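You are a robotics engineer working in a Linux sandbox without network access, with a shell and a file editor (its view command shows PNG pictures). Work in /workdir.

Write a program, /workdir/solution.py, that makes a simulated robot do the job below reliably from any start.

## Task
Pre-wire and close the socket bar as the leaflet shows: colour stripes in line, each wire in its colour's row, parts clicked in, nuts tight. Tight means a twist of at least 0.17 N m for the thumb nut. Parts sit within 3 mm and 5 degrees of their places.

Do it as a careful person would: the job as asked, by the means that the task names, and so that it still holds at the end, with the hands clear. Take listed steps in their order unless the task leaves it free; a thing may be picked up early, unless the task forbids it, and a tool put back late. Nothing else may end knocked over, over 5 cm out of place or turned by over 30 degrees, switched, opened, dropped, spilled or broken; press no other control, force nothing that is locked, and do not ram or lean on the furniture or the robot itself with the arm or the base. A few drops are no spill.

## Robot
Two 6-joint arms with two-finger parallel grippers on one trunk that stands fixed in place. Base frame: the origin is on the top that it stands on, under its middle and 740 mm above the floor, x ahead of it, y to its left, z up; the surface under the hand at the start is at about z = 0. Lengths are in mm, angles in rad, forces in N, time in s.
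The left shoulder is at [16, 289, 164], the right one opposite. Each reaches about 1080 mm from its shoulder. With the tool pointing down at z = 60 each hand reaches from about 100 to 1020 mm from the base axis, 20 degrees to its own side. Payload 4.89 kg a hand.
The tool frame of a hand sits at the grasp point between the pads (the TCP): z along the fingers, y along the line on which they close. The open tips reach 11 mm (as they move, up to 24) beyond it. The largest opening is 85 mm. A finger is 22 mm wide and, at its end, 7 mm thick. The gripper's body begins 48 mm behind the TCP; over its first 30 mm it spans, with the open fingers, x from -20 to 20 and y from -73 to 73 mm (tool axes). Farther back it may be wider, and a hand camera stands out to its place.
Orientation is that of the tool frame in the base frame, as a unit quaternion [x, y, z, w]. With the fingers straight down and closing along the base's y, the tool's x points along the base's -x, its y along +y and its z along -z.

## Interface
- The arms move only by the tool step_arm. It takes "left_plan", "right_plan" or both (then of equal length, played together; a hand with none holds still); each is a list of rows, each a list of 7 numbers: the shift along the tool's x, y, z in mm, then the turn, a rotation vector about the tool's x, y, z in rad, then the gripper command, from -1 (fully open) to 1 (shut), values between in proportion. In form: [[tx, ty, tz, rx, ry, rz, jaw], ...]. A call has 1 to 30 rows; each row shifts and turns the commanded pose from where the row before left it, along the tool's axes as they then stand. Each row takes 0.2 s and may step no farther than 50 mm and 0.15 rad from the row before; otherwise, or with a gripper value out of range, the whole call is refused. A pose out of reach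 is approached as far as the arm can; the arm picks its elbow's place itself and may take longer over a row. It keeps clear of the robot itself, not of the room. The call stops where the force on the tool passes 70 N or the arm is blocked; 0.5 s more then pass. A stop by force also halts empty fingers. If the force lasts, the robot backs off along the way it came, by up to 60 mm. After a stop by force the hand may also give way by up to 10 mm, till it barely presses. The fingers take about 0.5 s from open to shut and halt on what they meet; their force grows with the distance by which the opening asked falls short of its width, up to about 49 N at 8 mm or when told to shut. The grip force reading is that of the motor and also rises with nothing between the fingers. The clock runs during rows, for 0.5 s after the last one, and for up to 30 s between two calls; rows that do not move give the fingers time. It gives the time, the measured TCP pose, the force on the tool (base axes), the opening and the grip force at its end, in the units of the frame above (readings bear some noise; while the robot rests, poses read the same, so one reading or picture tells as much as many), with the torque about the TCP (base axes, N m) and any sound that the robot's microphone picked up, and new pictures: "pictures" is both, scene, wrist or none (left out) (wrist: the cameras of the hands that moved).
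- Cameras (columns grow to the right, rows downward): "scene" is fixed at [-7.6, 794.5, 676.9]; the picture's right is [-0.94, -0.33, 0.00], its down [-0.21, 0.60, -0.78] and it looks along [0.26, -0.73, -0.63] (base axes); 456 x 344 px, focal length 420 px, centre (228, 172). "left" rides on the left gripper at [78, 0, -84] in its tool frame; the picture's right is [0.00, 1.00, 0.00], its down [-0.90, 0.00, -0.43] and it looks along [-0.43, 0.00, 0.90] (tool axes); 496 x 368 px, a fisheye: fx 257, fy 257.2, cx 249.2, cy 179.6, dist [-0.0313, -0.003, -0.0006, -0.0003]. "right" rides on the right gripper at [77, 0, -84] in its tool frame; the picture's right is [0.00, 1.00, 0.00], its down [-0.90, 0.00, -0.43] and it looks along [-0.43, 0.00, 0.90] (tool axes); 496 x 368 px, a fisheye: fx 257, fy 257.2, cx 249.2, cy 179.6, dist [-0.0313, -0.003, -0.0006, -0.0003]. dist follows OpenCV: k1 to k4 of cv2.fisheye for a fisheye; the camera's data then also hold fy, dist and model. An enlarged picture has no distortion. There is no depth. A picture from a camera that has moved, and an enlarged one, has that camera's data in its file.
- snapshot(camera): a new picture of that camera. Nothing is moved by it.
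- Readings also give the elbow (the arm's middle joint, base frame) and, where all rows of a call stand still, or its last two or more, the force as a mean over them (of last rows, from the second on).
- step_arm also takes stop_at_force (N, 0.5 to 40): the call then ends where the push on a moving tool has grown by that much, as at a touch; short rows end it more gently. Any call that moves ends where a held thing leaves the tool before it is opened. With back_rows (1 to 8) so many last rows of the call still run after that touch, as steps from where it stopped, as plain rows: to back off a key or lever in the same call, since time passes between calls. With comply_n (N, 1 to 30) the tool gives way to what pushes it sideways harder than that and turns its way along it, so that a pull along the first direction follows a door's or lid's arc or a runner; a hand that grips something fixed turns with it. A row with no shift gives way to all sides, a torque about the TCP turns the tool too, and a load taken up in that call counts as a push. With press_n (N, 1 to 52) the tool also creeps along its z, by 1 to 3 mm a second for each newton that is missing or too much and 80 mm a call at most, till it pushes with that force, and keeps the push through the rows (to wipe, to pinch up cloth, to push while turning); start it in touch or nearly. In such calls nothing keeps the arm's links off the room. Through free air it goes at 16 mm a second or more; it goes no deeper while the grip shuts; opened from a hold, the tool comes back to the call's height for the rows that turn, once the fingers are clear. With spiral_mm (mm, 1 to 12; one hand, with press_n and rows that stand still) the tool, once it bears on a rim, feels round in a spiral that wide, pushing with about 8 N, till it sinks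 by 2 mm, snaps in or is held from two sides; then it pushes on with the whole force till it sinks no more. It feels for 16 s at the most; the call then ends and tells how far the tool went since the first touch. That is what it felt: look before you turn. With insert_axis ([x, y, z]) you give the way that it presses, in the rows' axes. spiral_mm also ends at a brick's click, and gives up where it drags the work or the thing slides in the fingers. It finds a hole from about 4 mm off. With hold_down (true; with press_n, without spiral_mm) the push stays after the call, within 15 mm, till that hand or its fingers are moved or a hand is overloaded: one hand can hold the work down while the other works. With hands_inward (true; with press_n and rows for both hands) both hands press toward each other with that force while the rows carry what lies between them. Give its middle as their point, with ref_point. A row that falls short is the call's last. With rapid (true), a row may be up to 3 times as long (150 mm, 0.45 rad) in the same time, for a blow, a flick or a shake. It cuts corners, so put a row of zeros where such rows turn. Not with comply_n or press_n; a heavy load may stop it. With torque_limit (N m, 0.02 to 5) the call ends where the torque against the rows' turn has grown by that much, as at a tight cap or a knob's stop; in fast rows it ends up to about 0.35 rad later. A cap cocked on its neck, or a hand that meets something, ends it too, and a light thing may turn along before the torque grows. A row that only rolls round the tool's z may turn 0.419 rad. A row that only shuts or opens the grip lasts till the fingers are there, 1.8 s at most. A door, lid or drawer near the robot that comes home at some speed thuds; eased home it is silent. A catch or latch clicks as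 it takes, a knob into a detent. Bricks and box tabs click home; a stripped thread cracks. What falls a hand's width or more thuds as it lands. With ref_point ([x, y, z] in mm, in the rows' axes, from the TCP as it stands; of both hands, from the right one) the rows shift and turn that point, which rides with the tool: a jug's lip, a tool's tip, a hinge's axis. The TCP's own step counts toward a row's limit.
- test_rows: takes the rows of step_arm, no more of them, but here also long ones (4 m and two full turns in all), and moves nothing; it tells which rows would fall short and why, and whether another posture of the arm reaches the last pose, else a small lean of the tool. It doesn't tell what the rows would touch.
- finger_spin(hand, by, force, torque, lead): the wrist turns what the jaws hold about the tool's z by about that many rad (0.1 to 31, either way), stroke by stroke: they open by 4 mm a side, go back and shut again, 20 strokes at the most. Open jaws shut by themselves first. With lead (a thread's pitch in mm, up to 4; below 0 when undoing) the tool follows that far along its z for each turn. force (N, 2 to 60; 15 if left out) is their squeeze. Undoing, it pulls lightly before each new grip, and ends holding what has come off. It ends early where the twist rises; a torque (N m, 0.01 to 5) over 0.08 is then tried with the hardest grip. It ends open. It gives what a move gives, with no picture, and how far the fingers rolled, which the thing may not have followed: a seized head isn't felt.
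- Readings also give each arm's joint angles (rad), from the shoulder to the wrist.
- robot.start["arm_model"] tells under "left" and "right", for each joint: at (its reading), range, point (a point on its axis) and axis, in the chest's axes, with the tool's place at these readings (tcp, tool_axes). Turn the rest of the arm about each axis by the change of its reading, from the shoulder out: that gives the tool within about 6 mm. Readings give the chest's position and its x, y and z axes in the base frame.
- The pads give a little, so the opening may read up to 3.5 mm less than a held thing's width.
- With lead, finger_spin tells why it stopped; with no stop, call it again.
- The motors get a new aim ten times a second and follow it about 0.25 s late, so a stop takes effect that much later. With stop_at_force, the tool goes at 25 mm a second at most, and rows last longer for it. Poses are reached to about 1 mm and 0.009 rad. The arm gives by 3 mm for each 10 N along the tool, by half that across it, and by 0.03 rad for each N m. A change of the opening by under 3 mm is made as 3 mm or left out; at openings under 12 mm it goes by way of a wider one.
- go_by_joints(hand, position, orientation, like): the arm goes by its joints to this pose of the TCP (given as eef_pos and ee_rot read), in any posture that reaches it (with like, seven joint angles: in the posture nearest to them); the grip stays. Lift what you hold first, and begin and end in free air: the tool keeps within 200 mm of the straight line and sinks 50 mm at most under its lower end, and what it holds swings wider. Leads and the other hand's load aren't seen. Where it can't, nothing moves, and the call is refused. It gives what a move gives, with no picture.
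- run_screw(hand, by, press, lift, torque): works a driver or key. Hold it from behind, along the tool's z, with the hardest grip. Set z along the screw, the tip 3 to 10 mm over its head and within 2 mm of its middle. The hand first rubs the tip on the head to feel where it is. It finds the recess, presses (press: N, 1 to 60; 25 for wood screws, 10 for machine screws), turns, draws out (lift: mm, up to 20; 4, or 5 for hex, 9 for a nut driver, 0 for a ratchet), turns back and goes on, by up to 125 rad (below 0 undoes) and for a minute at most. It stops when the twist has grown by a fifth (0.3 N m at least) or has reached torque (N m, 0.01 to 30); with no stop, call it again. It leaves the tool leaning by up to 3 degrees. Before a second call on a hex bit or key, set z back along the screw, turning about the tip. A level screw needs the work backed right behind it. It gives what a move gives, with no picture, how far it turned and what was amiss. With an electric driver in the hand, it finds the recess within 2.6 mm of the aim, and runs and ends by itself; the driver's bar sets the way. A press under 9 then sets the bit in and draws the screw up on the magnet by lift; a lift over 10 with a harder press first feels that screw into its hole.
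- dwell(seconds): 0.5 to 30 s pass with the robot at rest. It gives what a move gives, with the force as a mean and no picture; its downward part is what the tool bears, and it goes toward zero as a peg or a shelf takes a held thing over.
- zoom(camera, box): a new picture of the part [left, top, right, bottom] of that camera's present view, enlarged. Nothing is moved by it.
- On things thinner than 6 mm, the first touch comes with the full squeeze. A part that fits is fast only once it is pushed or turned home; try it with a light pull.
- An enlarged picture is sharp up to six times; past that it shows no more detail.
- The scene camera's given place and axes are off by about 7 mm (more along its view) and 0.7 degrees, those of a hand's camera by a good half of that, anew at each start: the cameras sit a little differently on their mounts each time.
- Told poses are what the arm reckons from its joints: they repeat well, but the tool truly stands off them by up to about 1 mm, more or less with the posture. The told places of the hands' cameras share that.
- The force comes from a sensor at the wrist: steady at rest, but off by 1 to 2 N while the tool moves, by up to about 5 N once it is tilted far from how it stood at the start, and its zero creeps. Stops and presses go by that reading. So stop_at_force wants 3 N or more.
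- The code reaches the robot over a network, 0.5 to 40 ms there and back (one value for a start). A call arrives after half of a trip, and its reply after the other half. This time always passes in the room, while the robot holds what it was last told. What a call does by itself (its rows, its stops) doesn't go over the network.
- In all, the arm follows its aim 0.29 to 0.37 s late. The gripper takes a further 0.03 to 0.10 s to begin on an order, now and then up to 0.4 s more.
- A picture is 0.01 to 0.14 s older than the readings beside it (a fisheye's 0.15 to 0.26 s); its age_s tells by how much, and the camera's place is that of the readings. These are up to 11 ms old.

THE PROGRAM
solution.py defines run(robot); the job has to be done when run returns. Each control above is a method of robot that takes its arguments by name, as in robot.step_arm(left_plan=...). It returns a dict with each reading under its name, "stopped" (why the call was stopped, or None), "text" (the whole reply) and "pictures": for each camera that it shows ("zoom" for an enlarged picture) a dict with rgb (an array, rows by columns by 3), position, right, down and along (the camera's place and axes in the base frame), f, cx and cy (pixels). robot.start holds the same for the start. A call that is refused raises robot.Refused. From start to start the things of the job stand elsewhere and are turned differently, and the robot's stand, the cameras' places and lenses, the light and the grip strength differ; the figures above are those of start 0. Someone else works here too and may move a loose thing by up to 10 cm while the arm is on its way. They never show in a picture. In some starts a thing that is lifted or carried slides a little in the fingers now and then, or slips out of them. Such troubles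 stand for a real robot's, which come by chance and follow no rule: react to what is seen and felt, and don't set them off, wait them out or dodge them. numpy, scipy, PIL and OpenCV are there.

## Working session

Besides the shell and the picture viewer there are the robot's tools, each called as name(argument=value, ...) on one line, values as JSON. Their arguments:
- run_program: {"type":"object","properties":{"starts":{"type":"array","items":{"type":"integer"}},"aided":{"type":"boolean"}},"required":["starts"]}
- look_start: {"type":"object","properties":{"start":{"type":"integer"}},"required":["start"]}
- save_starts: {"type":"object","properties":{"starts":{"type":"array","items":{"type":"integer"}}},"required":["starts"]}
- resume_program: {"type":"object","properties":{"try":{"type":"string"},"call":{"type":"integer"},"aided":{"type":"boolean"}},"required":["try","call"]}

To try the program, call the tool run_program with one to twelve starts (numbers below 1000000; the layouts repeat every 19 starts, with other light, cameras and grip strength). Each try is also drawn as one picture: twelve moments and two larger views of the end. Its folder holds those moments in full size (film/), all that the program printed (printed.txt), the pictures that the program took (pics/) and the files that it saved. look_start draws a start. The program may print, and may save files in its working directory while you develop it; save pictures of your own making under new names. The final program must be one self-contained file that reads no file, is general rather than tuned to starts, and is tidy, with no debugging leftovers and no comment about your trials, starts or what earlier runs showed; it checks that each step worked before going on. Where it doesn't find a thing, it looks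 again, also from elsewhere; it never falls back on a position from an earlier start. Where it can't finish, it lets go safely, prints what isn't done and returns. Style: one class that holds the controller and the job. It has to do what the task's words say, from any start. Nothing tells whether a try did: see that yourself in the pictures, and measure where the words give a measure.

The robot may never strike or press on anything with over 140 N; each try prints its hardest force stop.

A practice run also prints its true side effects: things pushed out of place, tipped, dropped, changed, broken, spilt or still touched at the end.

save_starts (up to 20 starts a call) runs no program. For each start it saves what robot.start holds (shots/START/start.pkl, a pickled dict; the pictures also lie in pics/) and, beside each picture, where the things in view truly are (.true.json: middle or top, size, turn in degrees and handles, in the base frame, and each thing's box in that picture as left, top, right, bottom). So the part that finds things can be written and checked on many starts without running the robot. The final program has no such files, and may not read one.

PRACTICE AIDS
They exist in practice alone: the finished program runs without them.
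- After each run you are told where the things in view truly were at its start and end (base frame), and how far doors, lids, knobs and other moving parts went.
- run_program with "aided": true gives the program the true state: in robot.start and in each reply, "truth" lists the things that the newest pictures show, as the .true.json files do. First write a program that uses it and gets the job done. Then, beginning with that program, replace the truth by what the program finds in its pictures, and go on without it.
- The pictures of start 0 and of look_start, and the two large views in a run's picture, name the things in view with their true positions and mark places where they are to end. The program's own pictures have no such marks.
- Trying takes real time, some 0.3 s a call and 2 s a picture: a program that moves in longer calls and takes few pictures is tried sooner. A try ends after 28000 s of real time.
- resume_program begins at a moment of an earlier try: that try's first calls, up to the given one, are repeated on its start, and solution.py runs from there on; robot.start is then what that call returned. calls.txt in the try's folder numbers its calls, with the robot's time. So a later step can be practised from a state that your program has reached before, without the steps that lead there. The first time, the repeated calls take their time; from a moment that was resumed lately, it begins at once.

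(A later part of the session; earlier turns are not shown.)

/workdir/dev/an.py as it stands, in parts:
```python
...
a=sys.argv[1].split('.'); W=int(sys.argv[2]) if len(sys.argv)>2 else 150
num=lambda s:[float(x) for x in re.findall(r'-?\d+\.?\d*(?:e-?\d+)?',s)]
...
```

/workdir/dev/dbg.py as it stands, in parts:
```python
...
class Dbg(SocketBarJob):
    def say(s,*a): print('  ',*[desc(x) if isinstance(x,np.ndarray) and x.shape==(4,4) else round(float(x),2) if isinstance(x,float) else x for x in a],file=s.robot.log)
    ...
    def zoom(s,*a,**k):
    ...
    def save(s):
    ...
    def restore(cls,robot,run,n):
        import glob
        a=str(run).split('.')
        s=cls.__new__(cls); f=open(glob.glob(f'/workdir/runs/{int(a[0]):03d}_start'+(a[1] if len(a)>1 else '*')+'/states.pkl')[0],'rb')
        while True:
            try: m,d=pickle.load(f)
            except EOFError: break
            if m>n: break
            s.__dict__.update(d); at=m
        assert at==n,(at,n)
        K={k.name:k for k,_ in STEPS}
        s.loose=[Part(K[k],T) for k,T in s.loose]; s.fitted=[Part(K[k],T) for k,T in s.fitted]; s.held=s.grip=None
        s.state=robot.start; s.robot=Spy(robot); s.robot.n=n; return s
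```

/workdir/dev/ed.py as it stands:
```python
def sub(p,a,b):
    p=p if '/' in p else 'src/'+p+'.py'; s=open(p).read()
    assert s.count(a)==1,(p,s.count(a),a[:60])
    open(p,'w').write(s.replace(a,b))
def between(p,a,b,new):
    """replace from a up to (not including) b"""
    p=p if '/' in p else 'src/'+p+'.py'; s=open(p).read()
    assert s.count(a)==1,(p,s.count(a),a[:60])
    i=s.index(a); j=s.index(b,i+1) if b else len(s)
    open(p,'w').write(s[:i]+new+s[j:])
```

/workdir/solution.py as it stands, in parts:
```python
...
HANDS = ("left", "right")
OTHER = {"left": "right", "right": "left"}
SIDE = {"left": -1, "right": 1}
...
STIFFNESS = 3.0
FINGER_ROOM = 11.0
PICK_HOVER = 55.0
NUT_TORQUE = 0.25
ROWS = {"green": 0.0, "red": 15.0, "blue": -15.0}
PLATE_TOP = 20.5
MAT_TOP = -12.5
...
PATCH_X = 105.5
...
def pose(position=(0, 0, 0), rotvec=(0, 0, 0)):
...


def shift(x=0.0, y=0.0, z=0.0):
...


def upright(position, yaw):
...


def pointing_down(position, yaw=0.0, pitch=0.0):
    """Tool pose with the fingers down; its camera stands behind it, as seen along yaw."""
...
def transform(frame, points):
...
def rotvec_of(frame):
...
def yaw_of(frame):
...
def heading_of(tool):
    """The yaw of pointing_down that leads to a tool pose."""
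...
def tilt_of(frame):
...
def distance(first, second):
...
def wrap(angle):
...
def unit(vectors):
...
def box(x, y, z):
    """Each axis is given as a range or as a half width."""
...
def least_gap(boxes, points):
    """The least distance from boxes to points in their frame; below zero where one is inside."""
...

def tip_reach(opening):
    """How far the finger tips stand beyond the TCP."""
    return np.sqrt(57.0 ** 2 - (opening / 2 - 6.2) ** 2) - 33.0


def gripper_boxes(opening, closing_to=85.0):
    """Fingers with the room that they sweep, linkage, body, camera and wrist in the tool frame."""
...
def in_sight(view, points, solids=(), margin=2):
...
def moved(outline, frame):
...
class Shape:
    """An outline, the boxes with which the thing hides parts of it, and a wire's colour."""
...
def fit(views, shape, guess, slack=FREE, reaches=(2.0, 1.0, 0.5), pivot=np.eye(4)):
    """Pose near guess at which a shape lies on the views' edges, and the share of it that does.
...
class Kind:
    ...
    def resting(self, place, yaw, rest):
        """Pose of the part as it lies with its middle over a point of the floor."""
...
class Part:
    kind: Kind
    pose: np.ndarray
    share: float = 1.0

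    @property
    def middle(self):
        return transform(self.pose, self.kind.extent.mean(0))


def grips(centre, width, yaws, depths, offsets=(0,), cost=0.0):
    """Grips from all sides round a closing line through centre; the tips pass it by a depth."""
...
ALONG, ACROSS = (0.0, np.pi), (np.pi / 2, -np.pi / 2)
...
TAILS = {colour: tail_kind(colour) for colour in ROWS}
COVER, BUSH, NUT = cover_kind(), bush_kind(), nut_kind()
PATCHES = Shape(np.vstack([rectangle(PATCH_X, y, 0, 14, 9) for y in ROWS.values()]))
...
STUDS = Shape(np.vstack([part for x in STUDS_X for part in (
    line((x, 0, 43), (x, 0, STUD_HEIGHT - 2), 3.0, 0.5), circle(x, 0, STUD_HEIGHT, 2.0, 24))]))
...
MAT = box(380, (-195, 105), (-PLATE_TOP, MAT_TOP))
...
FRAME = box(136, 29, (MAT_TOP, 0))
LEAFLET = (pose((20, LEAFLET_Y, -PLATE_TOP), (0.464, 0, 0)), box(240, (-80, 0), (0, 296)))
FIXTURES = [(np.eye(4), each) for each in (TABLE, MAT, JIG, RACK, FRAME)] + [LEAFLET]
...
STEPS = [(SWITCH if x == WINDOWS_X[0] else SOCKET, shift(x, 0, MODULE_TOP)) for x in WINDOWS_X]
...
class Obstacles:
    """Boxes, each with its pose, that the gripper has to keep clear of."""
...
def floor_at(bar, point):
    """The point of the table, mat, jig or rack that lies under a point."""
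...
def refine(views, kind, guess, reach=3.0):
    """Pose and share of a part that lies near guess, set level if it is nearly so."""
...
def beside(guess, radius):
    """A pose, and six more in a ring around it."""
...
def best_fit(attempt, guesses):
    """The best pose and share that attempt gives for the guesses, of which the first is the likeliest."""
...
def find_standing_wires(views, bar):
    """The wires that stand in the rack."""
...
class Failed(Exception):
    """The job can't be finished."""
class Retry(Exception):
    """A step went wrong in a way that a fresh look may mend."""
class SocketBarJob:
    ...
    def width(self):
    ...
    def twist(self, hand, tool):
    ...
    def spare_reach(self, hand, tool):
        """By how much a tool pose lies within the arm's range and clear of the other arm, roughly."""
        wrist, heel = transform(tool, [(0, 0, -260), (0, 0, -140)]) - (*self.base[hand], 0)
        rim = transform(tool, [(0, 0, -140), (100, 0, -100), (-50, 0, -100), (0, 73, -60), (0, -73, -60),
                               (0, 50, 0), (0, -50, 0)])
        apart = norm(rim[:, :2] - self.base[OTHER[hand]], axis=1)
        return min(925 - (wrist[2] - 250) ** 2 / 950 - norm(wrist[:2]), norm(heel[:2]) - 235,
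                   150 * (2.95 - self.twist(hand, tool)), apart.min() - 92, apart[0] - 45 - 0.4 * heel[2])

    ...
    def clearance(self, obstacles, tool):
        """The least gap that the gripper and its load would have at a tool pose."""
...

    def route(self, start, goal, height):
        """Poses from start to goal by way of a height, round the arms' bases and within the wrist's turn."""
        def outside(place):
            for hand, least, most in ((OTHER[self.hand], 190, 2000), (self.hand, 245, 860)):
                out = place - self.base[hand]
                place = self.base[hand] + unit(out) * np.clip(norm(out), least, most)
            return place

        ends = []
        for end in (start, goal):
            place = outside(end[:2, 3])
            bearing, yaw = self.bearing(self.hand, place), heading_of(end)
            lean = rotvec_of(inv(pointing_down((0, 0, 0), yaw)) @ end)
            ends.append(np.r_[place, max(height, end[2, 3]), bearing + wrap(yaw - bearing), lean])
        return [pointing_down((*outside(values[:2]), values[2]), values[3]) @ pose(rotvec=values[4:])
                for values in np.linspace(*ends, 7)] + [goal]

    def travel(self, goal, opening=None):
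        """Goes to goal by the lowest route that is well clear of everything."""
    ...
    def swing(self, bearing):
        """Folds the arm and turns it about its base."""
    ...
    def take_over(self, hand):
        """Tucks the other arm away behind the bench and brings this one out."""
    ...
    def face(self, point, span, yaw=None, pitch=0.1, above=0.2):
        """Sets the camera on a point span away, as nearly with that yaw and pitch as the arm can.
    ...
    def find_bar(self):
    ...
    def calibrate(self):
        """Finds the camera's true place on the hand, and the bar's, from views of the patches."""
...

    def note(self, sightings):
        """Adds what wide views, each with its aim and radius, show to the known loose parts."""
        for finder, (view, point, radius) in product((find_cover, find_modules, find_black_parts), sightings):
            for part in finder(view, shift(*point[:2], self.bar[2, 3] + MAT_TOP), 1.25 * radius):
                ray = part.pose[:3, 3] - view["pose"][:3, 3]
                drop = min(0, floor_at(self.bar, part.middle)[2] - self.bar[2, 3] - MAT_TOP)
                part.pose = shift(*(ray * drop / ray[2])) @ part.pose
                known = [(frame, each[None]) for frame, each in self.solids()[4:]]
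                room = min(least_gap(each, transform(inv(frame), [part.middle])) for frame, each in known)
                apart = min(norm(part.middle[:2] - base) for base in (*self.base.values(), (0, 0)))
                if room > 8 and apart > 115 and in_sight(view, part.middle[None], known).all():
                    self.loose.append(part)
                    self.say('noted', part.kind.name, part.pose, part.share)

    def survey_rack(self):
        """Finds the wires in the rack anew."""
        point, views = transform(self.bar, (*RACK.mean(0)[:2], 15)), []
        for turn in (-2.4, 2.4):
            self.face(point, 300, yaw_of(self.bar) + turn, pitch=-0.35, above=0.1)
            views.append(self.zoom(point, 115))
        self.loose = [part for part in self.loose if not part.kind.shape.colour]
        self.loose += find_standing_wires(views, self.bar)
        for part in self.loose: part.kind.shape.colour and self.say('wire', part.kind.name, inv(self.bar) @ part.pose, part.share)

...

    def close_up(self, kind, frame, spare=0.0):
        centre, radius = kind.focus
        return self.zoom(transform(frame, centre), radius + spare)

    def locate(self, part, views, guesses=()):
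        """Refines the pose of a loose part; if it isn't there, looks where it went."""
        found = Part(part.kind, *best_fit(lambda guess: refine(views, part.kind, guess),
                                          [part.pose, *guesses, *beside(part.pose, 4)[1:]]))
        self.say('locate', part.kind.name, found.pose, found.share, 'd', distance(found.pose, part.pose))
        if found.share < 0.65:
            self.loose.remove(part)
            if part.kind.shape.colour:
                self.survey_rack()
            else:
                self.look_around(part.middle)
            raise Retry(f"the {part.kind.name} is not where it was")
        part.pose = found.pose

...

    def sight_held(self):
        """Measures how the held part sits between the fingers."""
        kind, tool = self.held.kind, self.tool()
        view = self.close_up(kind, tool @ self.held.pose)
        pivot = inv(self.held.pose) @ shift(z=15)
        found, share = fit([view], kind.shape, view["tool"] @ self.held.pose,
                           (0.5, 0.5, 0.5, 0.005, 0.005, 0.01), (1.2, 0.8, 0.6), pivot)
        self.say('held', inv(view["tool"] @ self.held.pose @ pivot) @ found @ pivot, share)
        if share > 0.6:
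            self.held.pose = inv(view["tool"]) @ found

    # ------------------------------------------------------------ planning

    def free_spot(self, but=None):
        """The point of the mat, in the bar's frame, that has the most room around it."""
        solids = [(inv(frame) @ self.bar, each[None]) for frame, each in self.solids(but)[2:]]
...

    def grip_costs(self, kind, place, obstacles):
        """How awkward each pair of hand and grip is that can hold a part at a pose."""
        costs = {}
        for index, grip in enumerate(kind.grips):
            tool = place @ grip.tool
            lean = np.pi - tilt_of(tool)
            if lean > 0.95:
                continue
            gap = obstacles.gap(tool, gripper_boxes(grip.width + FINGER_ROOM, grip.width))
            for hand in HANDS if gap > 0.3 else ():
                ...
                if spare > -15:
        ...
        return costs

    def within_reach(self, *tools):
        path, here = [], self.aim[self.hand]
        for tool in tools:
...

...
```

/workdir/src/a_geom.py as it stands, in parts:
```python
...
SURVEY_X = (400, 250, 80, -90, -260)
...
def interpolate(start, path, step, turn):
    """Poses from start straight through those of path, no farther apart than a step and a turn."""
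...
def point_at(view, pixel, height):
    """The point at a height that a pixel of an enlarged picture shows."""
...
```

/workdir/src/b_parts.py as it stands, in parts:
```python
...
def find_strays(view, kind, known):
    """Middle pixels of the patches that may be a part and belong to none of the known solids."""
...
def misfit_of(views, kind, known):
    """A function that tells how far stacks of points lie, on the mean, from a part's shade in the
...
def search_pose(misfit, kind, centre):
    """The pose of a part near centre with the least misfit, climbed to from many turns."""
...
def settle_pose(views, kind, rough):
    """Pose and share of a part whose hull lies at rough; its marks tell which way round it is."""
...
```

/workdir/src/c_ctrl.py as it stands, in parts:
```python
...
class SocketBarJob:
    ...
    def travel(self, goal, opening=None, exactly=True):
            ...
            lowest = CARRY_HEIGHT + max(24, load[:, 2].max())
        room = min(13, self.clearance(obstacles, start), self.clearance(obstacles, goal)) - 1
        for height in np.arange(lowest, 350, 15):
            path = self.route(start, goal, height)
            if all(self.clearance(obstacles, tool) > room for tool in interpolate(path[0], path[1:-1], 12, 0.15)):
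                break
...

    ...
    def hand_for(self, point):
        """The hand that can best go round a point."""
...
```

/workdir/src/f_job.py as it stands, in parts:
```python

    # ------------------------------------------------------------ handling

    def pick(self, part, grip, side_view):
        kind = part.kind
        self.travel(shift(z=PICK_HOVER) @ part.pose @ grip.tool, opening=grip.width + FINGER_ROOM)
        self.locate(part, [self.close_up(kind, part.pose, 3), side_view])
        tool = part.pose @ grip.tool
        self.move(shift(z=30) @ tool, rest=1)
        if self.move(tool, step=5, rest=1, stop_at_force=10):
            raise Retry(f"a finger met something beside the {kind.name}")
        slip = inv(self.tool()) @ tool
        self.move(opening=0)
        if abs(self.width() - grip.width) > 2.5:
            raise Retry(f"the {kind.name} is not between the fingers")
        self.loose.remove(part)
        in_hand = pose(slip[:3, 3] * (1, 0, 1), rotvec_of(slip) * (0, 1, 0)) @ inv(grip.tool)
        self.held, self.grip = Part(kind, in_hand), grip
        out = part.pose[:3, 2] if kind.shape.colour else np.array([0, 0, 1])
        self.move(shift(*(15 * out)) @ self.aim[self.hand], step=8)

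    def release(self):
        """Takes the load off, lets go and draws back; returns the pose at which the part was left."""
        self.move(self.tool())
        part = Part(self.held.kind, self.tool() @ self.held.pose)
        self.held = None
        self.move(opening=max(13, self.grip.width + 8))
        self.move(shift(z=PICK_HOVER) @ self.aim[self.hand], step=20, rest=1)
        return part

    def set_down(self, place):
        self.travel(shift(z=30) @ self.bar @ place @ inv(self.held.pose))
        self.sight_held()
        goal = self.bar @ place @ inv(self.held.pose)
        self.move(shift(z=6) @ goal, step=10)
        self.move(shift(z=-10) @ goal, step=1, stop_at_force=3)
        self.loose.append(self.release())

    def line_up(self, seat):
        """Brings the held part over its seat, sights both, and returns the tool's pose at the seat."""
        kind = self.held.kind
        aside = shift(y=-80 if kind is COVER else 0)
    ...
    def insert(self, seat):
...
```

```bash
cd /workdir && PYTHONPATH=dev python3 - <<'EOP'
from ed import *
between('c_ctrl','    def route(self, start, goal, height):','    def within_reach(','''    def kept_in_range(self, tool):
        """A tool pose, moved level as far as it takes to keep off both bases and within the arm's length."""
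        for hand, back, least in ((OTHER[self.hand], 0, 190), (self.hand, 140, 245), (self.hand, 260, 0)):
            *out, z = transform(tool, (0, 0, -back)) - (*self.base[hand], 0)
            most = np.inf if least else arm_length(z) - 15
            tool = shift(*(unit(np.array(out)) * np.clip(norm(out), least, most) - out)) @ tool
        return tool

    def route(self, start, goal, height):
        """Poses from start to goal by way of a height, round the arms' bases and within the wrist's turn."""
        ends = []
        for end in (start, goal):
            x, y, z = self.kept_in_range(shift(z=max(0, height - end[2, 3])) @ end)[:3, 3]
            bearing, yaw = self.bearing(self.hand, np.array([x, y])), heading_of(end)
            lean = rotvec_of(inv(pointing_down((0, 0, 0), yaw)) @ end)
            ends.append(np.r_[x, y, z, bearing + wrap(yaw - bearing), lean])
        return [self.kept_in_range(pointing_down(values[:3], values[3]) @ pose(rotvec=values[4:]))
                for values in np.linspace(*ends, 7)] + [goal]

''')
sub('c_ctrl','925 - (wrist[2] - 250) ** 2 / 950 - norm(wrist[:2])','arm_length(wrist[2]) - norm(wrist[:2])')
sub('a_geom','def tip_reach(opening):','''def arm_length(height):
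    """How far from its base an arm can hold its wrist at a height."""
    return 925 - (height - 250) ** 2 / 950


def tip_reach(opening):''')
sub('c_ctrl','''        room = min(13, self.clearance(obstacles, start), self.clearance(obstacles, goal)) - 1
''','')
sub('c_ctrl','self.clearance(obstacles, tool) > room for','self.clearance(obstacles, tool) > 12 for')

# ---- looking
sub('d_look','''                apart = min(norm(part.middle[:2] - base) for base in (*self.base.values(), (0, 0)))
                if room > 8 and apart > 115 and in_sight(view, part.middle[None], known).all():
                    self.loose.append(part)
                    self.say('noted', part.kind.name, part.pose, part.share)
''','''                if room > 8 and self.on_bench(part.middle) and in_sight(view, part.middle[None], known).all():
                    self.loose.append(part)
                    self.say('noted', part.kind.name, part.pose)
''')
sub('d_look','''    def note(self, sightings):''','''    def on_bench(self, point):
        """Whether a point lies on the work board or near it, and not on the robot."""
        apart = min(norm(point[:2] - base) for base in (*self.base.values(), (0, 0)))
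        return apart > 100 and least_gap(MAT[None], transform(inv(self.bar), [point])) < 210

    def note(self, sightings):''')
between('d_look','        self.loose = [part for part in self.loose if not part.kind.shape.colour]','    def close_up(','''        wires = sorted(find_standing_wires(views, self.bar), key=lambda part: distance(part.pose, self.bar))
        self.loose = wires + [part for part in self.loose if not part.racked]
        for part in wires: self.say('wire', part.kind.name, inv(self.bar) @ part.pose)

    def survey(self):
        """Finds all loose parts anew that stand upright."""
        sightings, self.loose = [], []
        self.take_over("right")
        for x in SURVEY_X:
            point = transform(self.bar, (x, -45, 0))
            self.face(point, 410, pitch=0.2)
            sightings.append((self.zoom(point, 200), point, 200))
        if not any(part.kind is TAILS["blue"] for part in self.fitted):
            self.survey_rack()
        self.note(sightings)
        self.loose.sort(key=lambda part: distance(part.pose, self.bar))

    def look_alikes(self, kind):
        """The known solids that have a kind's shade on them, a little enlarged."""
        parts = self.loose + [Part(part.kind, self.bar @ part.pose) for part in self.fitted]
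        solids = [(self.bar @ LEAFLET[0], LEAFLET[1])]
        solids += [(part.pose, part.kind.extent) for part in parts if part.kind.shade == kind.shade]
        if kind.is_wire:
            marked = [self.bar @ shift(PATCH_X)] + [part.pose for part in parts if part.kind in MODULES]
            solids += [(frame @ shift(y=ROWS[kind.shade]), box(7, 3.5, 0)) for frame in marked]
        else:
            solids += [(self.bar @ frame, each) for frame, each in FIXTURES[4:]]
        return [(frame, each + box(2.5, 2.5, 2.5)) for frame, each in solids]

    def examine(self, kind, point):
        """Measures a part that may lie in any way near a point, from three sides; None if there is none."""
        radius, views = norm(np.ptp(kind.extent, axis=0)) / 2 + 25, []
        self.take_over(self.hand_for(point))
        for turn in (-2.1, 0, 2.1):
            self.face(point, 160 + radius, self.bearing(self.hand, point) + turn, pitch=0.0, above=0.1)
            views.append(self.zoom(point, radius))
        rough, misfit = search_pose(misfit_of(views, kind, self.look_alikes(kind)), kind, point)
        found, share = settle_pose(views, kind, rough)
        self.say('examine', kind.name, found, 'misfit', misfit, 'share', share, 'from', point)
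        return Part(kind, found, views) if misfit < 0.4 and (share > 0.5 or kind in MODULES) else None

    def look_around(self, kind, point, turn):
        """Adds a part of a kind to the loose ones if a wide view around a point leads to one."""
        self.take_over(self.hand_for(point))
        self.face(point, 340, self.bearing(self.hand, point) + turn, pitch=0.3, above=0.15)
        view = self.zoom(point, 150)
        fingers = [(tool, each) for tool, boxes in view["solids"] for each in boxes]
        places = [point_at(view, pixel, point[2] + np.ptp(kind.extent, axis=0).min() / 2)
                  for pixel in find_strays(view, kind, self.look_alikes(kind) + fingers)]
        self.say('strays', np.array(places))
        for place in sorted(filter(self.on_bench, places), key=lambda place: norm(place - point))[:3]:
            part = self.examine(kind, place)
            if part:
                self.loose.append(part)
                return True
        return False

    def choose(self, kind):
        """The loose part of a kind that was met last. Looks for one that is lost, and all over the
        board if none is known."""
        def known():
            return [part for part in self.loose if part.kind is kind]

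        lost, self.lost = self.lost, None
        if lost is not None:
            any(self.look_around(kind, floor_at(self.bar, lost), turn) for turn in (0, 2, -2))
        if not known():
            self.survey()
        for turn, y, x in product((0, 2), (-45, 120), SURVEY_X):
            if known():
                return known()[-1]
            self.look_around(kind, transform(self.bar, (x, y, MAT_TOP)), turn)
        raise Failed(f"no {kind.name} is in sight")

''')
between('d_look','    def locate(self, part','    def sight_held(','''    def miss(self, part):
        """Gives up a part's place, so that it is looked for afresh."""
        self.loose.remove(part)
        if part.racked:
            self.survey_rack()
        else:
            self.lost = part.middle
        raise Retry(f"the {part.kind.name} is not where it was")

    def inspect(self, part, heading):
        """Measures a loose part from beside the heading with which it is to be gripped."""
        kind, point = part.kind, transform(part.pose, part.kind.focus[0])
        yaw = self.bearing(self.hand, point)
        if heading is not None:
            yaw = heading - 1.3 * np.sign(wrap(heading - yaw))
        self.face(point, 215, yaw, pitch=0.0, above=0.1)
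        views = [self.close_up(kind, part.pose, 5)]
        found, share = best_fit(lambda guess: refine(views, kind, guess), beside(part.pose, 4))
        self.say('inspect', kind.name, found, share, 'd', distance(found, part.pose))
        if not (share > 0.55 if part.racked else share > 0.78 and tilt_of(found) < 0.08):
            self.loose.remove(part)
            examined = self.examine(kind, part.middle) if share > 0.3 or part.views else None
            self.loose.append(part)
            if examined is None:
                self.miss(part)
            found, views = examined.pose, examined.views
        part.pose, part.views = found, views

    def locate(self, part):
        """Makes sure from close above that a part is still there, and refines its pose."""
        kind = part.kind
        view = self.close_up(kind, part.pose, 3)
        found = refine([view, *part.views], kind, part.pose, 2.0)[0]
        share = fit([view], kind.shape, found, (0.3, 0.3, 0.3, 0, 0, 0), (0.6,))[1]
        hull = transform(part.pose, kind.hull)
        misfit = misfit_of([view], kind, [])(hull[None, in_sight(view, hull)])[0] if in_sight(view, hull).any() else 0
        self.say('locate', kind.name, found, share, 'd', distance(found, part.pose), 'misfit', misfit)
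        if share > 0.5:
            part.pose = found
        elif misfit > 0.5:
            self.miss(part)

    def seat_view(self, kind, seat):
        """A view of what lies around a part's seat, past the held part."""
        view = self.zoom(transform(self.bar, (*seat[:2, 3], 45 if kind in (BUSH, NUT) else 10)), kind.surround)
        view["solids"].append((view["tool"] @ self.held.pose, self.held.kind.extent[None] + box(1, 1, 1)))
        return view

    def sight_bar(self, kind, seat, views):
        """Measures the bar anew around a part's seat. A nut has to meet its stud, the bush the tails."""
        shown = [part for part in self.fitted if part.kind is COVER]
        outlines = [] if shown else [STUDS.outline, PATCHES.outline]
        shown = shown or [part for part in self.fitted if part.kind in MODULES]
        outline = np.vstack(outlines + [moved(part.kind.shape.outline, part.pose) for part in shown])
        spot = shift(*seat[:2, 3], shown[0].pose[2, 3] if shown else 0)
        body = np.array([part.kind.extent + part.pose[:3, 3] - (0, 0, 1.5 * (part in shown))
                         for part in self.fitted] + [FRAME - (0, 0, 1)])
        shape = Shape(outline[norm(outline[:, :2] - spot[:2, 3], axis=1) < kind.surround], body)
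        slack = (3, 3, 0.1 + 0.7 * (len(views) > 1), 0, 0, 0.003)
        bar, share = best_fit(lambda guess: fit(views, shape, guess, slack, (2.5, 1.2, 0.6), spot),
                              beside(self.bar, 3.5))
        self.say('bar', inv(self.bar @ spot) @ bar @ spot, share)
        if share > 0.5:
            self.bar = bar
        if kind in (NUT, BUSH):
            guide = STUDS if kind is NUT else TAIL_ENDS
            bar, share = fit(views, guide, self.bar, (1, 1, 0, 0, 0, 0), (1.5, 1.0, 0.5))
            self.say('guide', inv(self.bar @ spot) @ bar @ spot, share)
            self.bar = bar

''')
between('d_look','    def sight_held(',None,'''    def sight_held(self):
        """Measures how the held part sits between the fingers, in which it may have slid."""
        kind, guess = self.held.kind, self.tool() @ self.held.pose
        view = self.close_up(kind, guess, 4)
        pads = pointing_down(transform(view["tool"], (0, 0, 18)), heading_of(view["tool"]))
        slack = (0.5, 0.5, 2.5, 0.005, 0.15 if self.grip.shallow else 0.01, 0.01)
        slides = [(0, 0), *product((0, 2.5, -2.5), (3, 6, 9, 12))]
        guesses = [pads @ shift(x, 0, z) @ inv(pads) @ guess for x, z in slides]
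        found, share = best_fit(lambda each: fit([view], kind.shape, each, slack, (1.8, 1.0, 0.6), inv(guess) @ pads),
                                guesses)
        self.say('held', inv(pads) @ found @ inv(guess) @ pads, share)
        if share > 0.55:
            self.held.pose = inv(view["tool"]) @ found

''')
sub('b_parts','''    @property
    def middle(self):''','''    @property
    def racked(self):
        return self.kind.is_wire and tilt_of(self.pose) < 0.2 and self.pose[2, 3] < PLATE_TOP - 5

    @property
    def middle(self):''')

# ---- planning
between('e_plan','    def grip_costs(self','    # ------------------------------------------------------------ handling' if False else None,'''    def grip_costs(self, kind, place, obstacles, seated=False):
        """How awkward each pair of hand and grip is that can hold a part at a pose."""
        costs = {}
        for grip in kind.grips:
            tool = place @ grip.tool
            lean = np.pi - tilt_of(tool)
            if lean > 1.1 or (seated and not grip.firm):
                continue
            room = gripper_boxes(grip.width + FINGER_ROOM, grip.width)
            gap = obstacles.gap(shift(z=1.5 * grip.shallow) @ tool, room)
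            for hand in HANDS if gap > 0.3 else ():
                spare = min(self.spare_reach(hand, shift(z=z) @ tool) for z in (0, PICK_HOVER))
                if spare > -15:
                    costs[hand, grip] = (grip.cost / 2 + (12 if seated else 4) * lean + 0.5 * max(0, 4 - gap) +
                                         0.1 * max(0, 8 - gap) + 0.1 * max(0, 15 - spare) +
                                         0.1 * self.twist(hand, tool) + 0.7 * (hand != self.hand))
        return costs

    def moves(self, part, seat):
        """The ways to move a part on, cheapest first: hand, grip, goal in the bar's frame, and whether
        that is the seat. Where no grip suits both ends well, the part goes by way of the mat."""
        kind, obstacles = part.kind, Obstacles(self.solids(part))
        here = self.grip_costs(kind, part.pose, obstacles)

        def ranked(goals):
            options = [(here[key] + cost + 3 * part.tried.count(key[1]), *key, goal, last)
                       for goal, last, costs in goals for key, cost in costs.items() if key in here]
            return sorted(options, key=lambda option: option[0])

        seats = [seat @ upright((0, 0, 0), 2 * np.pi * i / kind.turns) for i in range(kind.turns)]
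        goals = seats = [(goal, True, self.grip_costs(kind, self.bar @ goal, obstacles, True)) for goal in seats]
        yield from (option for option in ranked(seats)[:12] if option[0] < 10)
        spot = self.free_spot(part)
        places = [kind.resting(spot, yaw, rest) for rest in kind.rests for yaw in ALONG + ACROSS]
        stages = [(place, self.grip_costs(kind, self.bar @ place, obstacles)) for place in places]
        for _ in range(2):
            onward = [min((costs[key] + cost for _, _, after in goals for key, cost in after.items() if key in costs),
                          default=np.inf) for _, costs in stages]
            goals = seats + [(place, False, {key: cost + rest + 3 for key, cost in costs.items()})
                             for (place, costs), rest in zip(stages, onward) if rest < np.inf]
        yield from sorted(ranked(goals)[:80], key=lambda option: option[0] + 3 * (option[1] != self.hand))

    def plan(self, part, seat):
        """Grip, goal and finality of the best move that an arm can make, with that arm brought out."""
        reached = {}
        for cost, hand, grip, goal, last in self.moves(part, seat):
            if (hand, grip) not in reached:
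                self.take_over(hand)
                reached[hand, grip] = self.within_reach(part.pose @ grip.tool, hover=PICK_HOVER)
            if reached[hand, grip]:
                self.take_over(hand)
                if self.within_reach(part.pose @ grip.tool, self.bar @ goal @ grip.tool, hover=PICK_HOVER):
                    self.say('plan', part.kind.name, hand, 'last', last, 'cost', cost, 'w', grip.width, 'lean', np.pi - tilt_of(part.pose @ grip.tool), np.pi - tilt_of(goal @ grip.tool), grip.tool[:3, 3], goal)
                    return grip, goal, last
        return None

''')

open('src/f_job.py','w').write('''    # ------------------------------------------------------------ handling

    def pick(self, part, grip):
        kind = part.kind
        self.travel(shift(z=PICK_HOVER) @ part.pose @ grip.tool, opening=grip.width + FINGER_ROOM)
        self.locate(part)
        part.views, part.tried = (), (*part.tried, grip)
        tool = part.pose @ grip.tool
        self.move(shift(z=30) @ tool, rest=1)
        if self.move(shift(z=3 * grip.shallow) @ tool, step=5, rest=1, stop_at_force=10):
            raise Retry(f"a finger met something beside the {kind.name}")
        if grip.shallow:
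            self.move(shift(z=-4.5) @ tool, step=0.6, stop_at_force=4)
            self.say('floor', (self.tool() - tool)[:3, 3])
            self.move(shift(z=0.9) @ self.tool(), rest=1)
        slip = inv(self.tool()) @ tool
        self.move(opening=0)
        if abs(self.width() - grip.width) > 2.5:
            raise Retry(f"the {kind.name} is not between the fingers")
        self.loose.remove(part)
        in_hand = pose(slip[:3, 3] * (1, 0, 1), rotvec_of(slip) * (0, 1, 0)) @ inv(grip.tool)
        self.held, self.grip = Part(kind, in_hand), grip
        lifted = shift(*(15 * part.pose[:3, 2] if part.racked else (0, 0, 15))) @ self.aim[self.hand]
        self.move(*interpolate(self.aim[self.hand], [lifted], 8, 0.1)[1:], shift(z=PICK_HOVER - 15) @ lifted, step=21)

    def release(self):
        """Takes the load off, lets go and draws back; returns the part as it was left."""
        self.move(self.tool())
        part = Part(self.held.kind, self.tool() @ self.held.pose)
        self.held = None
        self.move(opening=max(13, self.grip.width + 8))
        self.move(shift(z=PICK_HOVER) @ self.aim[self.hand], step=20, rest=1)
        return part

    def set_down(self, place):
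        self.travel(shift(z=35) @ self.bar @ place @ inv(self.held.pose))
        self.sight_held()
        goal = self.bar @ place @ inv(self.held.pose)
        self.move(shift(z=8) @ goal, step=10, stop_at_force=10)
        self.move(shift(z=-10) @ goal, step=1, stop_at_force=4)
        self.loose.append(self.release())

    def lay_aside(self):
        """Lowers whatever is held, however it sits in the fingers, onto the mat."""
        spot = transform(self.bar, self.free_spot())
        self.travel(shift(*(spot + (0, 0, 100) - self.tool()[:3, 3])) @ self.tool(), exactly=False)
        self.move(shift(z=-85) @ self.tool(), step=3, stop_at_force=4)
        self.lost = self.release().middle

    def line_up(self, seat):
        """Sights the bar past the held part, brings that over its seat and sights it too."""
        kind, views = self.held.kind, []
        above = shift(z=kind.hover) @ self.bar @ seat @ inv(self.held.pose)
        asides = [(0, 0)] if kind.is_wire and not self.grip.shallow else [(-40, 50), (-40, -50)]
        asides = [(0, 80), (0, -80)] if kind is COVER else asides
        axes, obstacles = upright((0, 0, 0), heading_of(above)), Obstacles(self.solids())
        stations = [shift(*transform(axes, (x, y, 0))) @ above for x, y in asides]
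        for tool in sorted(stations, key=lambda tool: distance(tool, self.tool())):
            while len(stations) > 1 and tool[2, 3] < 250 and self.clearance(obstacles, tool) < 14:
                tool = shift(z=10) @ tool
            self.travel(tool, exactly=False)
            views.append(self.seat_view(kind, seat))
        self.sight_bar(kind, seat, views)
        if distance(self.tool(), above) > 5:
            self.travel(shift(z=kind.hover) @ self.bar @ seat @ inv(self.held.pose))
        self.sight_held()

    def lower(self, seat):
        """Feeds the held part in as far as it goes lightly; returns the aim that has it seated."""
        def goal():
            return self.bar @ seat @ inv(self.held.pose)

        def entered():
            return self.clicked or (self.tool() - goal())[2, 3] < kind.home

        kind = self.held.kind
        for _ in range(4):
            self.line_up(seat)
            self.move(shift(z=kind.hover) @ goal(), shift(z=kind.entry) @ goal(), step=12, rest=1)
            self.say('entry', (self.tool() @ self.held.pose - goal() @ self.held.pose)[:2, 3])
            self.move(shift(z=-1) @ goal(), step=1.5 + kind.entry / 30, stop_at_force=11)
            self.say('lowered', (self.tool() - goal())[2, 3], 'off', (self.tool() @ self.held.pose - goal() @ self.held.pose)[:2, 3])
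            if not entered():
                self.sight_held()
            if not entered():
                self.move(rest=1, press_n=20 if kind in MODULES else 9, spiral_mm=3,
                          insert_axis=(-goal()[2, :3]).tolist())
                self.say('spiral', (self.tool() - goal())[:3, 3])
            if entered():
                return shift(z=(goal() - self.aim[self.hand])[2, 3]) @ self.aim[self.hand]
            self.move(shift(z=kind.hover) @ goal(), step=15)
        raise Retry(f"the {kind.name} does not go in")

    def push(self, goal, forces):
        """Pushes down past goal, harder each time, till something clicks."""
        for force in forces:
            if not self.clicked:
                self.move(shift(z=-force / STIFFNESS) @ goal, step=2)

    def press_home(self, kind, seat):
        """Presses a part that stands in its seat home with the finger tips; tells whether it is."""
        opening = 38.5 if kind is BUSH else 0
        top = transform(self.bar @ seat, (0, 0, kind.extent[1, 2] + tip_reach(opening)))
        tools = [pointing_down(top, yaw_of(self.bar) + yaw) for yaw in (ACROSS if kind.is_wire else ALONG)]
        tool = min(tools, key=lambda tool: self.twist(self.hand, tool))
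        self.travel(shift(z=45) @ tool, opening=opening)
        self.move(shift(z=12) @ tool, step=8)
        self.push(tool, (25, 40, 55))
        height = (self.tool() - tool)[2, 3]
        self.say('pressed', height, self.clicked)
        self.move(shift(z=PICK_HOVER) @ tool, step=15, rest=1)
        return self.clicked or height < 1

    def tighten(self, seat, height):
        """Spins down the nut whose top stands so high over its seat; tells whether it got tight."""
        nut = shift(z=height) @ self.bar @ seat
        tool = pointing_down(transform(nut, (0, 0, tip_reach(25) - 8.5)), self.bearing(self.hand, nut[:3, 3]))
        self.travel(shift(z=30) @ tool, opening=36)
        self.move(tool, step=8, rest=1)
        for _ in range(6):
            self.state = self.robot.finger_spin(hand=self.hand, by=31, force=15, torque=NUT_TORQUE, lead=1.0)
            self.aim[self.hand] = self.tool()
            tight = "torque" in str(self.state["stopped"])
            if tight:
                break
        self.move(shift(z=PICK_HOVER) @ self.tool(), step=15, rest=1)
        return tight

    def sits_home(self, kind, seat):
        """Whether a look shows a part right in its seat."""
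        place = self.bar @ seat
        found, share = fit([self.close_up(kind, place)], kind.shape, place, (3, 3, 3, 0, 0, 0.01), (2.5, 1.2, 0.6))
        self.say('check', inv(place) @ found, share)
        return share > 0.45 and distance(found, place) < 3.5

    def fasten(self, part, seat):
        """Clicks or screws home a part that has been left in its seat, and checks that it is."""
        kind = part.kind
        if kind is NUT:
            done = self.tighten(seat, (part.pose - self.bar @ seat)[2, 3]) and self.sits_home(kind, seat)
        elif kind is COVER:
            done = self.sits_home(kind, seat)
        else:
            done = self.clicked or (kind not in TAILS.values() and self.press_home(kind, seat))
        if not done:
            self.loose.append(part)
            raise Retry(f"the {kind.name} is not home")

    # ------------------------------------------------------------ the job

    def stands_in(self, part, seat):
        """Whether a loose part only wants fastening."""
        kind, off = part.kind, inv(self.bar @ seat) @ part.pose
        turn = wrap(yaw_of(off) * kind.turns) / kind.turns * (kind.turns < 8)
        return (norm(off[:2, 3]) < 2.5 and off[2, 3] < kind.home and tilt_of(off) < 0.15 and abs(turn) < 0.08 and
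                kind not in TAILS.values())

    def advance(self, kind, seat):
        """Takes a part of a kind one move nearer to its seat; tells whether it is fitted."""
        part = self.choose(kind)
        move = self.plan(part, seat)
        if not part.views or part.views[0]["hand"] != self.hand:
            self.inspect(part, move and heading_of(part.pose @ move[0].tool))
            move = self.plan(part, seat)
        self.clicked = False
        if self.stands_in(part, seat):
            self.loose.remove(part)
            self.fasten(replace(part, views=()), seat)
            return True
        if move is None:
            self.loose.remove(part)
            self.loose.insert(0, replace(part, views=()))
            raise Retry(f"the {kind.name} can't be gripped where it lies")
        grip, goal, last = move
        if part.views[0]["hand"] != self.hand:
            return False
        self.pick(part, grip)
        if not last:
            self.set_down(goal)
            return False
        aim = self.lower(goal)
        if kind.clicks:
            self.push(aim, (20, 30, 42))
        part = self.release()
        self.say('released', (part.pose - self.bar @ seat)[2, 3], 'clicked', self.clicked)
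        self.fasten(part, seat)
        return True

    def back_off(self):
        """Frees the hand and lifts it."""
        if not self.held:
            self.move(opening=min(85, max(self.width(), self.opening[self.hand] - FINGER_ROOM) + FINGER_ROOM))
        self.move(shift(z=np.clip(130 - self.tool()[2, 3], 0, 60)) @ self.tool(), step=20)
        if self.held:
            self.lay_aside()

    def install(self, kind, seat):
        troubled = False
        for _ in range(14):
            try:
                if troubled:
                    self.back_off()
                troubled = False
                if self.advance(kind, seat):
                    self.fitted.append(Part(kind, seat))
                    return
            except Retry as reason:
                print(f"Trying again: {reason}.")
                self.say('RETRY', reason)
                troubled = True
        raise Failed(f"the {kind.name} could not be fitted")

    def prepare(self):
        self.hand = "left"
        self.swing(0.1)
        self.hand = None
        self.take_over("left")
        self.find_bar()
        self.calibrate()
        self.take_over("right")
        self.calibrate()
        self.survey()

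    def run(self):
        try:
            if self.bar is None:
                self.prepare()
            for kind, seat in STEPS[len(self.fitted):]:
                self.save()
                self.say('=====', len(self.fitted), kind.name)
                self.install(kind, seat)
            self.save()
            print("The socket bar is assembled.")
        except (Failed, Retry, self.robot.Refused) as reason:
            print(f"Stopped: {reason}. Not fitted:", ", ".join(kind.name for kind, _ in STEPS[len(self.fitted):]))
            self.say('STOPPED', reason)
            self.back_off()
        self.swing(-0.1 * SIDE[self.hand])
''')
sub('dev/dbg.py',"s.held=s.grip=None","s.held=s.grip=s.lost=None; s.loose.sort(key=lambda p: distance(p.pose,s.bar)) if int(a[0])<39 else 0")
EOP
grep -n "shape.colour\|\.share\|CLEAR_HEIGHT" src/*.py; ./mk full; python3 -m pyflakes solution.py 2>/dev/null | head; cat dev/an.py
```

```text
src/a_geom.py:386:        edges = [find_edges(view, part, placed(change), reach, shape.colour) for view, part in seen]
built
"""an.py RUN[.START] : anomalies in logs"""
import sys,glob,re
import numpy as np
a=sys.argv[1].split('.'); W=int(sys.argv[2]) if len(sys.argv)>2 else 150
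num=lambda s:[float(x) for x in re.findall(r'-?\d+\.?\d*(?:e-?\d+)?',s)]
for f in sorted(glob.glob(f'/workdir/runs/{int(a[0]):03d}_start'+(a[1] if len(a)>1 else '*')+'/log.txt'),key=lambda f:int(re.findall(r'start(\d+)',f)[0])):
    st=int(re.findall(r'start(\d+)',f)[0]); print('##',st,'layout',st%19); step='-'; call=0; L=open(f).read().split('\n'); out=[]; noted=[]
    for l in L:
        t=l.strip(); bad=False
        m=re.match(r'#(\d+) ',l) or re.match(r'   view (\d+)',l)
        if m: call=int(m.group(1))
        if t.startswith('====='): step=t.split()[1]
        elif t.startswith(('noted','wire')): noted.append(t.split()[1][0]+t.split()[2][0])
        elif t.startswith('cal'): bad=num(t)[0]<7 or num(t)[7]>.2
        elif t.startswith(('RETRY','STOPPED','spiral','Trace','File','NOTE')) or 'Error' in t: bad=True
        elif t.startswith('locate'): n=num(t); bad=n[-2]<.75 or (n[-1]>5)
        elif t.startswith(('bar','stud')): n=num(t); bad=n[-1]<.6 or max(map(abs,n[:2]))>2.5
        elif t.startswith('held'): n=num(t); bad=n[-1]<.6 or max(map(abs,n[:3]))>1.0 or max(map(abs,n[3:6]))>1
        elif t.startswith('entry'): bad=max(map(abs,num(t)))>1.0
        elif t.startswith('check'): n=num(t); bad=n[-1]<.55 or abs(n[2])>2
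        elif t.startswith('plan'): bad='stops 0' not in t or num(t.split('lean')[1])[0]>.3; t=t[:t.index('[')]
        elif t.startswith('released'): bad='False' in t and step not in('16','18','19')
        elif l.startswith('#'):
            bad=bool(re.search('left the|out of reach|passed|block|thud|crack',l)) or ('heard' in l and 'snap' not in l)
        if bad and (not out or out[-1][1]!=t): out.append((f'{step}/{call}',t))
    from collections import Counter
    c=Counter(noted[:20]); exp={'gl':3,'rl':3,'bl':3,'gt':1,'rt':1,'bt':1,'bc':1,'sm':4,'tn':2,'cb':1}
    if noted and dict(c)!=exp: print('  survey',dict(c))
    M=int(sys.argv[3]) if len(sys.argv)>3 else 14
    for k,t in (out if len(out)<=M else out[:M-3]+[('...',len(out))]+out[-3:]): print(' ',k,re.sub(r'  +',' ',str(t))[:W])
```

```bash
cd /workdir && PYTHONPATH=dev python3 - <<'EOP'
from ed import *
sub('dev/an.py',"('RETRY','STOPPED','spiral','Trace','File','NOTE')","('RETRY','STOPPED','spiral','Trace','File','NOTE','examine','strays','pressed','floor')")
sub('dev/an.py',"elif t.startswith('locate'): n=num(t); bad=n[-2]<.75 or (n[-1]>5)","elif t.startswith('inspect'): n=num(t); bad=n[-2]<.6 or (n[-1]>6)\n        elif t.startswith('locate'): n=num(t); bad=n[-3]<.5 or n[-2]>2.5 or n[-1]>.5")
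sub('dev/an.py',"('bar','stud')","('bar','guide')")
sub('dev/an.py',"max(map(abs,n[:3]))>1.0 or","max(map(abs,n[:2]))>1.0 or abs(n[2])>2 or")
sub('dev/an.py',"'stops 0' not in t","'last True' not in t")
EOP
./mk full
```

```text
built
```

run_program(starts=[8,15])

```text
start 8: the program ran to its end; ended at 866 s after 481 calls; force stops 0; side effects: none; picture: runs/039_start8/film.png
truly, at the start (base frame, mm): back cover middle [377.0, -3.0, 28.0], turned -88.0 degrees; switch module middle [188.0, 287.0, 21.0], turned -105.0 degrees; socket module middle [169.0, 180.0, 21.0], turned -136.0 degrees; socket module middle [304.0, 363.0, 21.0], turned 90.0 degrees; socket module middle [224.0, 388.0, 21.0], turned 160.0 degrees; blue link wire middle [275.0, -182.0, 24.0], turned -90.0 degrees; blue link wire middle [275.0, -236.0, 24.0], turned -90.0 degrees; blue link wire middle [275.0, -290.0, 24.0], turned -90.0 degrees; blue tail wire middle [273.0, -330.0, 45.0], turned -90.0 degrees; cable bush middle [360.0, 225.0, 15.0], turned 75.0 degrees; thumb nut middle [313.0, -84.0, 16.0], turned -118.0 degrees; thumb nut middle [408.0, -208.0, 16.0], turned -140.0 degrees; socket bar leaflet middle [561.0, 7.0, 133.0], turned -90.0 degrees; socket bar board middle [295.0, 20.0, 9.0], turned -90.0 degrees
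truly, at the end (base frame, mm): back cover middle [377.0, -3.0, 28.0], turned -88.0 degrees; switch module middle [250.0, 258.0, 21.0], turned 0.0 degrees; socket module middle [169.0, 180.0, 21.0], turned -136.0 degrees; socket module middle [304.0, 363.0, 21.0], turned 90.0 degrees; socket module middle [224.0, 388.0, 21.0], turned 160.0 degrees; blue link wire middle [274.0, -182.0, 24.0], turned -90.0 degrees; red link wire middle [184.0, -182.0, 24.0], turned -90.0 degrees; red link wire middle [184.0, -236.0, 24.0], turned -90.0 degrees; red link wire middle [184.0, -290.0, 24.0], turned -90.0 degrees; cable bush middle [360.0, 225.0, 15.0], turned 75.0 degrees; thumb nut middle [313.0, -84.0, 16.0], turned -118.0 degrees; thumb nut middle [408.0, -208.0, 16.0], turned -140.0 degrees
Trying again: the switch module slipped out of the fingers.
Stopped: the switch module could not be fitted. Not fitted: switch module, socket module, socket module, socket module, green link, red link, blue link, green link, green link, red link, red link, blue link, blue link, green tail, red tail, blue tail, back cover, cable bush, thumb nut, thumb nut

start 15: the program ran to its end; ended at 845 s after 471 calls; force stops 0; side effects: none; picture: runs/039_start15/film.png
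truly, at the start (base frame, mm): back cover middle [440.0, -10.0, 28.0], turned -89.0 degrees; switch module middle [301.0, 209.0, 21.0], turned 165.0 degrees; socket module middle [234.0, 154.0, 21.0], turned 78.0 degrees; socket module middle [221.0, 364.0, 19.0], turned 137.0 degrees; socket module middle [322.0, 400.0, 13.0], turned 131.0 degrees; green link wire middle [280.0, -232.0, 24.0], turned -90.0 degrees; green link wire middle [280.0, -286.0, 24.0], turned -90.0 degrees; green link wire middle [280.0, -340.0, 24.0], turned -90.0 degrees; blue link wire middle [325.0, -232.0, 24.0], turned -90.0 degrees; blue link wire middle [325.0, -286.0, 24.0], turned -90.0 degrees; blue link wire middle [325.0, -340.0, 24.0], turned -90.0 degrees; red link wire middle [235.0, -232.0, 24.0], turned -90.0 degrees; red link wire middle [235.0, -286.0, 24.0], turned -90.0 degrees; red link wire middle [235.0, -340.0, 24.0], turned -90.0 degrees; red tail wire middle [233.0, -380.0, 45.0], turned -90.0 degrees; green tail wire middle [278.0, -380.0, 45.0], turned -90.0 degrees
truly, at the end (base frame, mm): back cover middle [440.0, -10.0, 28.0], turned -89.0 degrees; switch module middle [298.0, 270.0, 21.0], turned 177.0 degrees; socket module middle [234.0, 154.0, 21.0], turned 78.0 degrees; socket module middle [221.0, 364.0, 19.0], turned 137.0 degrees; socket module middle [322.0, 400.0, 13.0], turned 131.0 degrees; green link wire middle [279.0, -232.0, 24.0], turned -90.0 degrees; green link wire middle [279.0, -286.0, 24.0], turned -90.0 degrees; green link wire middle [279.0, -340.0, 24.0], turned -90.0 degrees; blue link wire middle [324.0, -232.0, 24.0], turned -90.0 degrees; blue link wire middle [324.0, -286.0, 24.0], turned -90.0 degrees; blue link wire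 middle [324.0, -340.0, 24.0], turned -90.0 degrees; red link wire middle [234.0, -232.0, 24.0], turned -90.0 degrees; red link wire middle [234.0, -286.0, 24.0], turned -90.0 degrees; red link wire middle [234.0, -340.0, 24.0], turned -90.0 degrees; red tail wire middle [233.0, -380.0, 45.0], turned -90.0 degrees; green tail wire middle [278.0, -380.0, 45.0], turned -90.0 degrees
Trying again: the switch module is not where it was.
Trying again: the switch module is not between the fingers.
Stopped: the switch module could not be fitted. Not fitted: switch module, socket module, socket module, socket module, green link, red link, blue link, green link, green link, red link, red link, blue link, blue link, green tail, red tail, blue tail, back cover, cable bush, thumb nut, thumb nut
```

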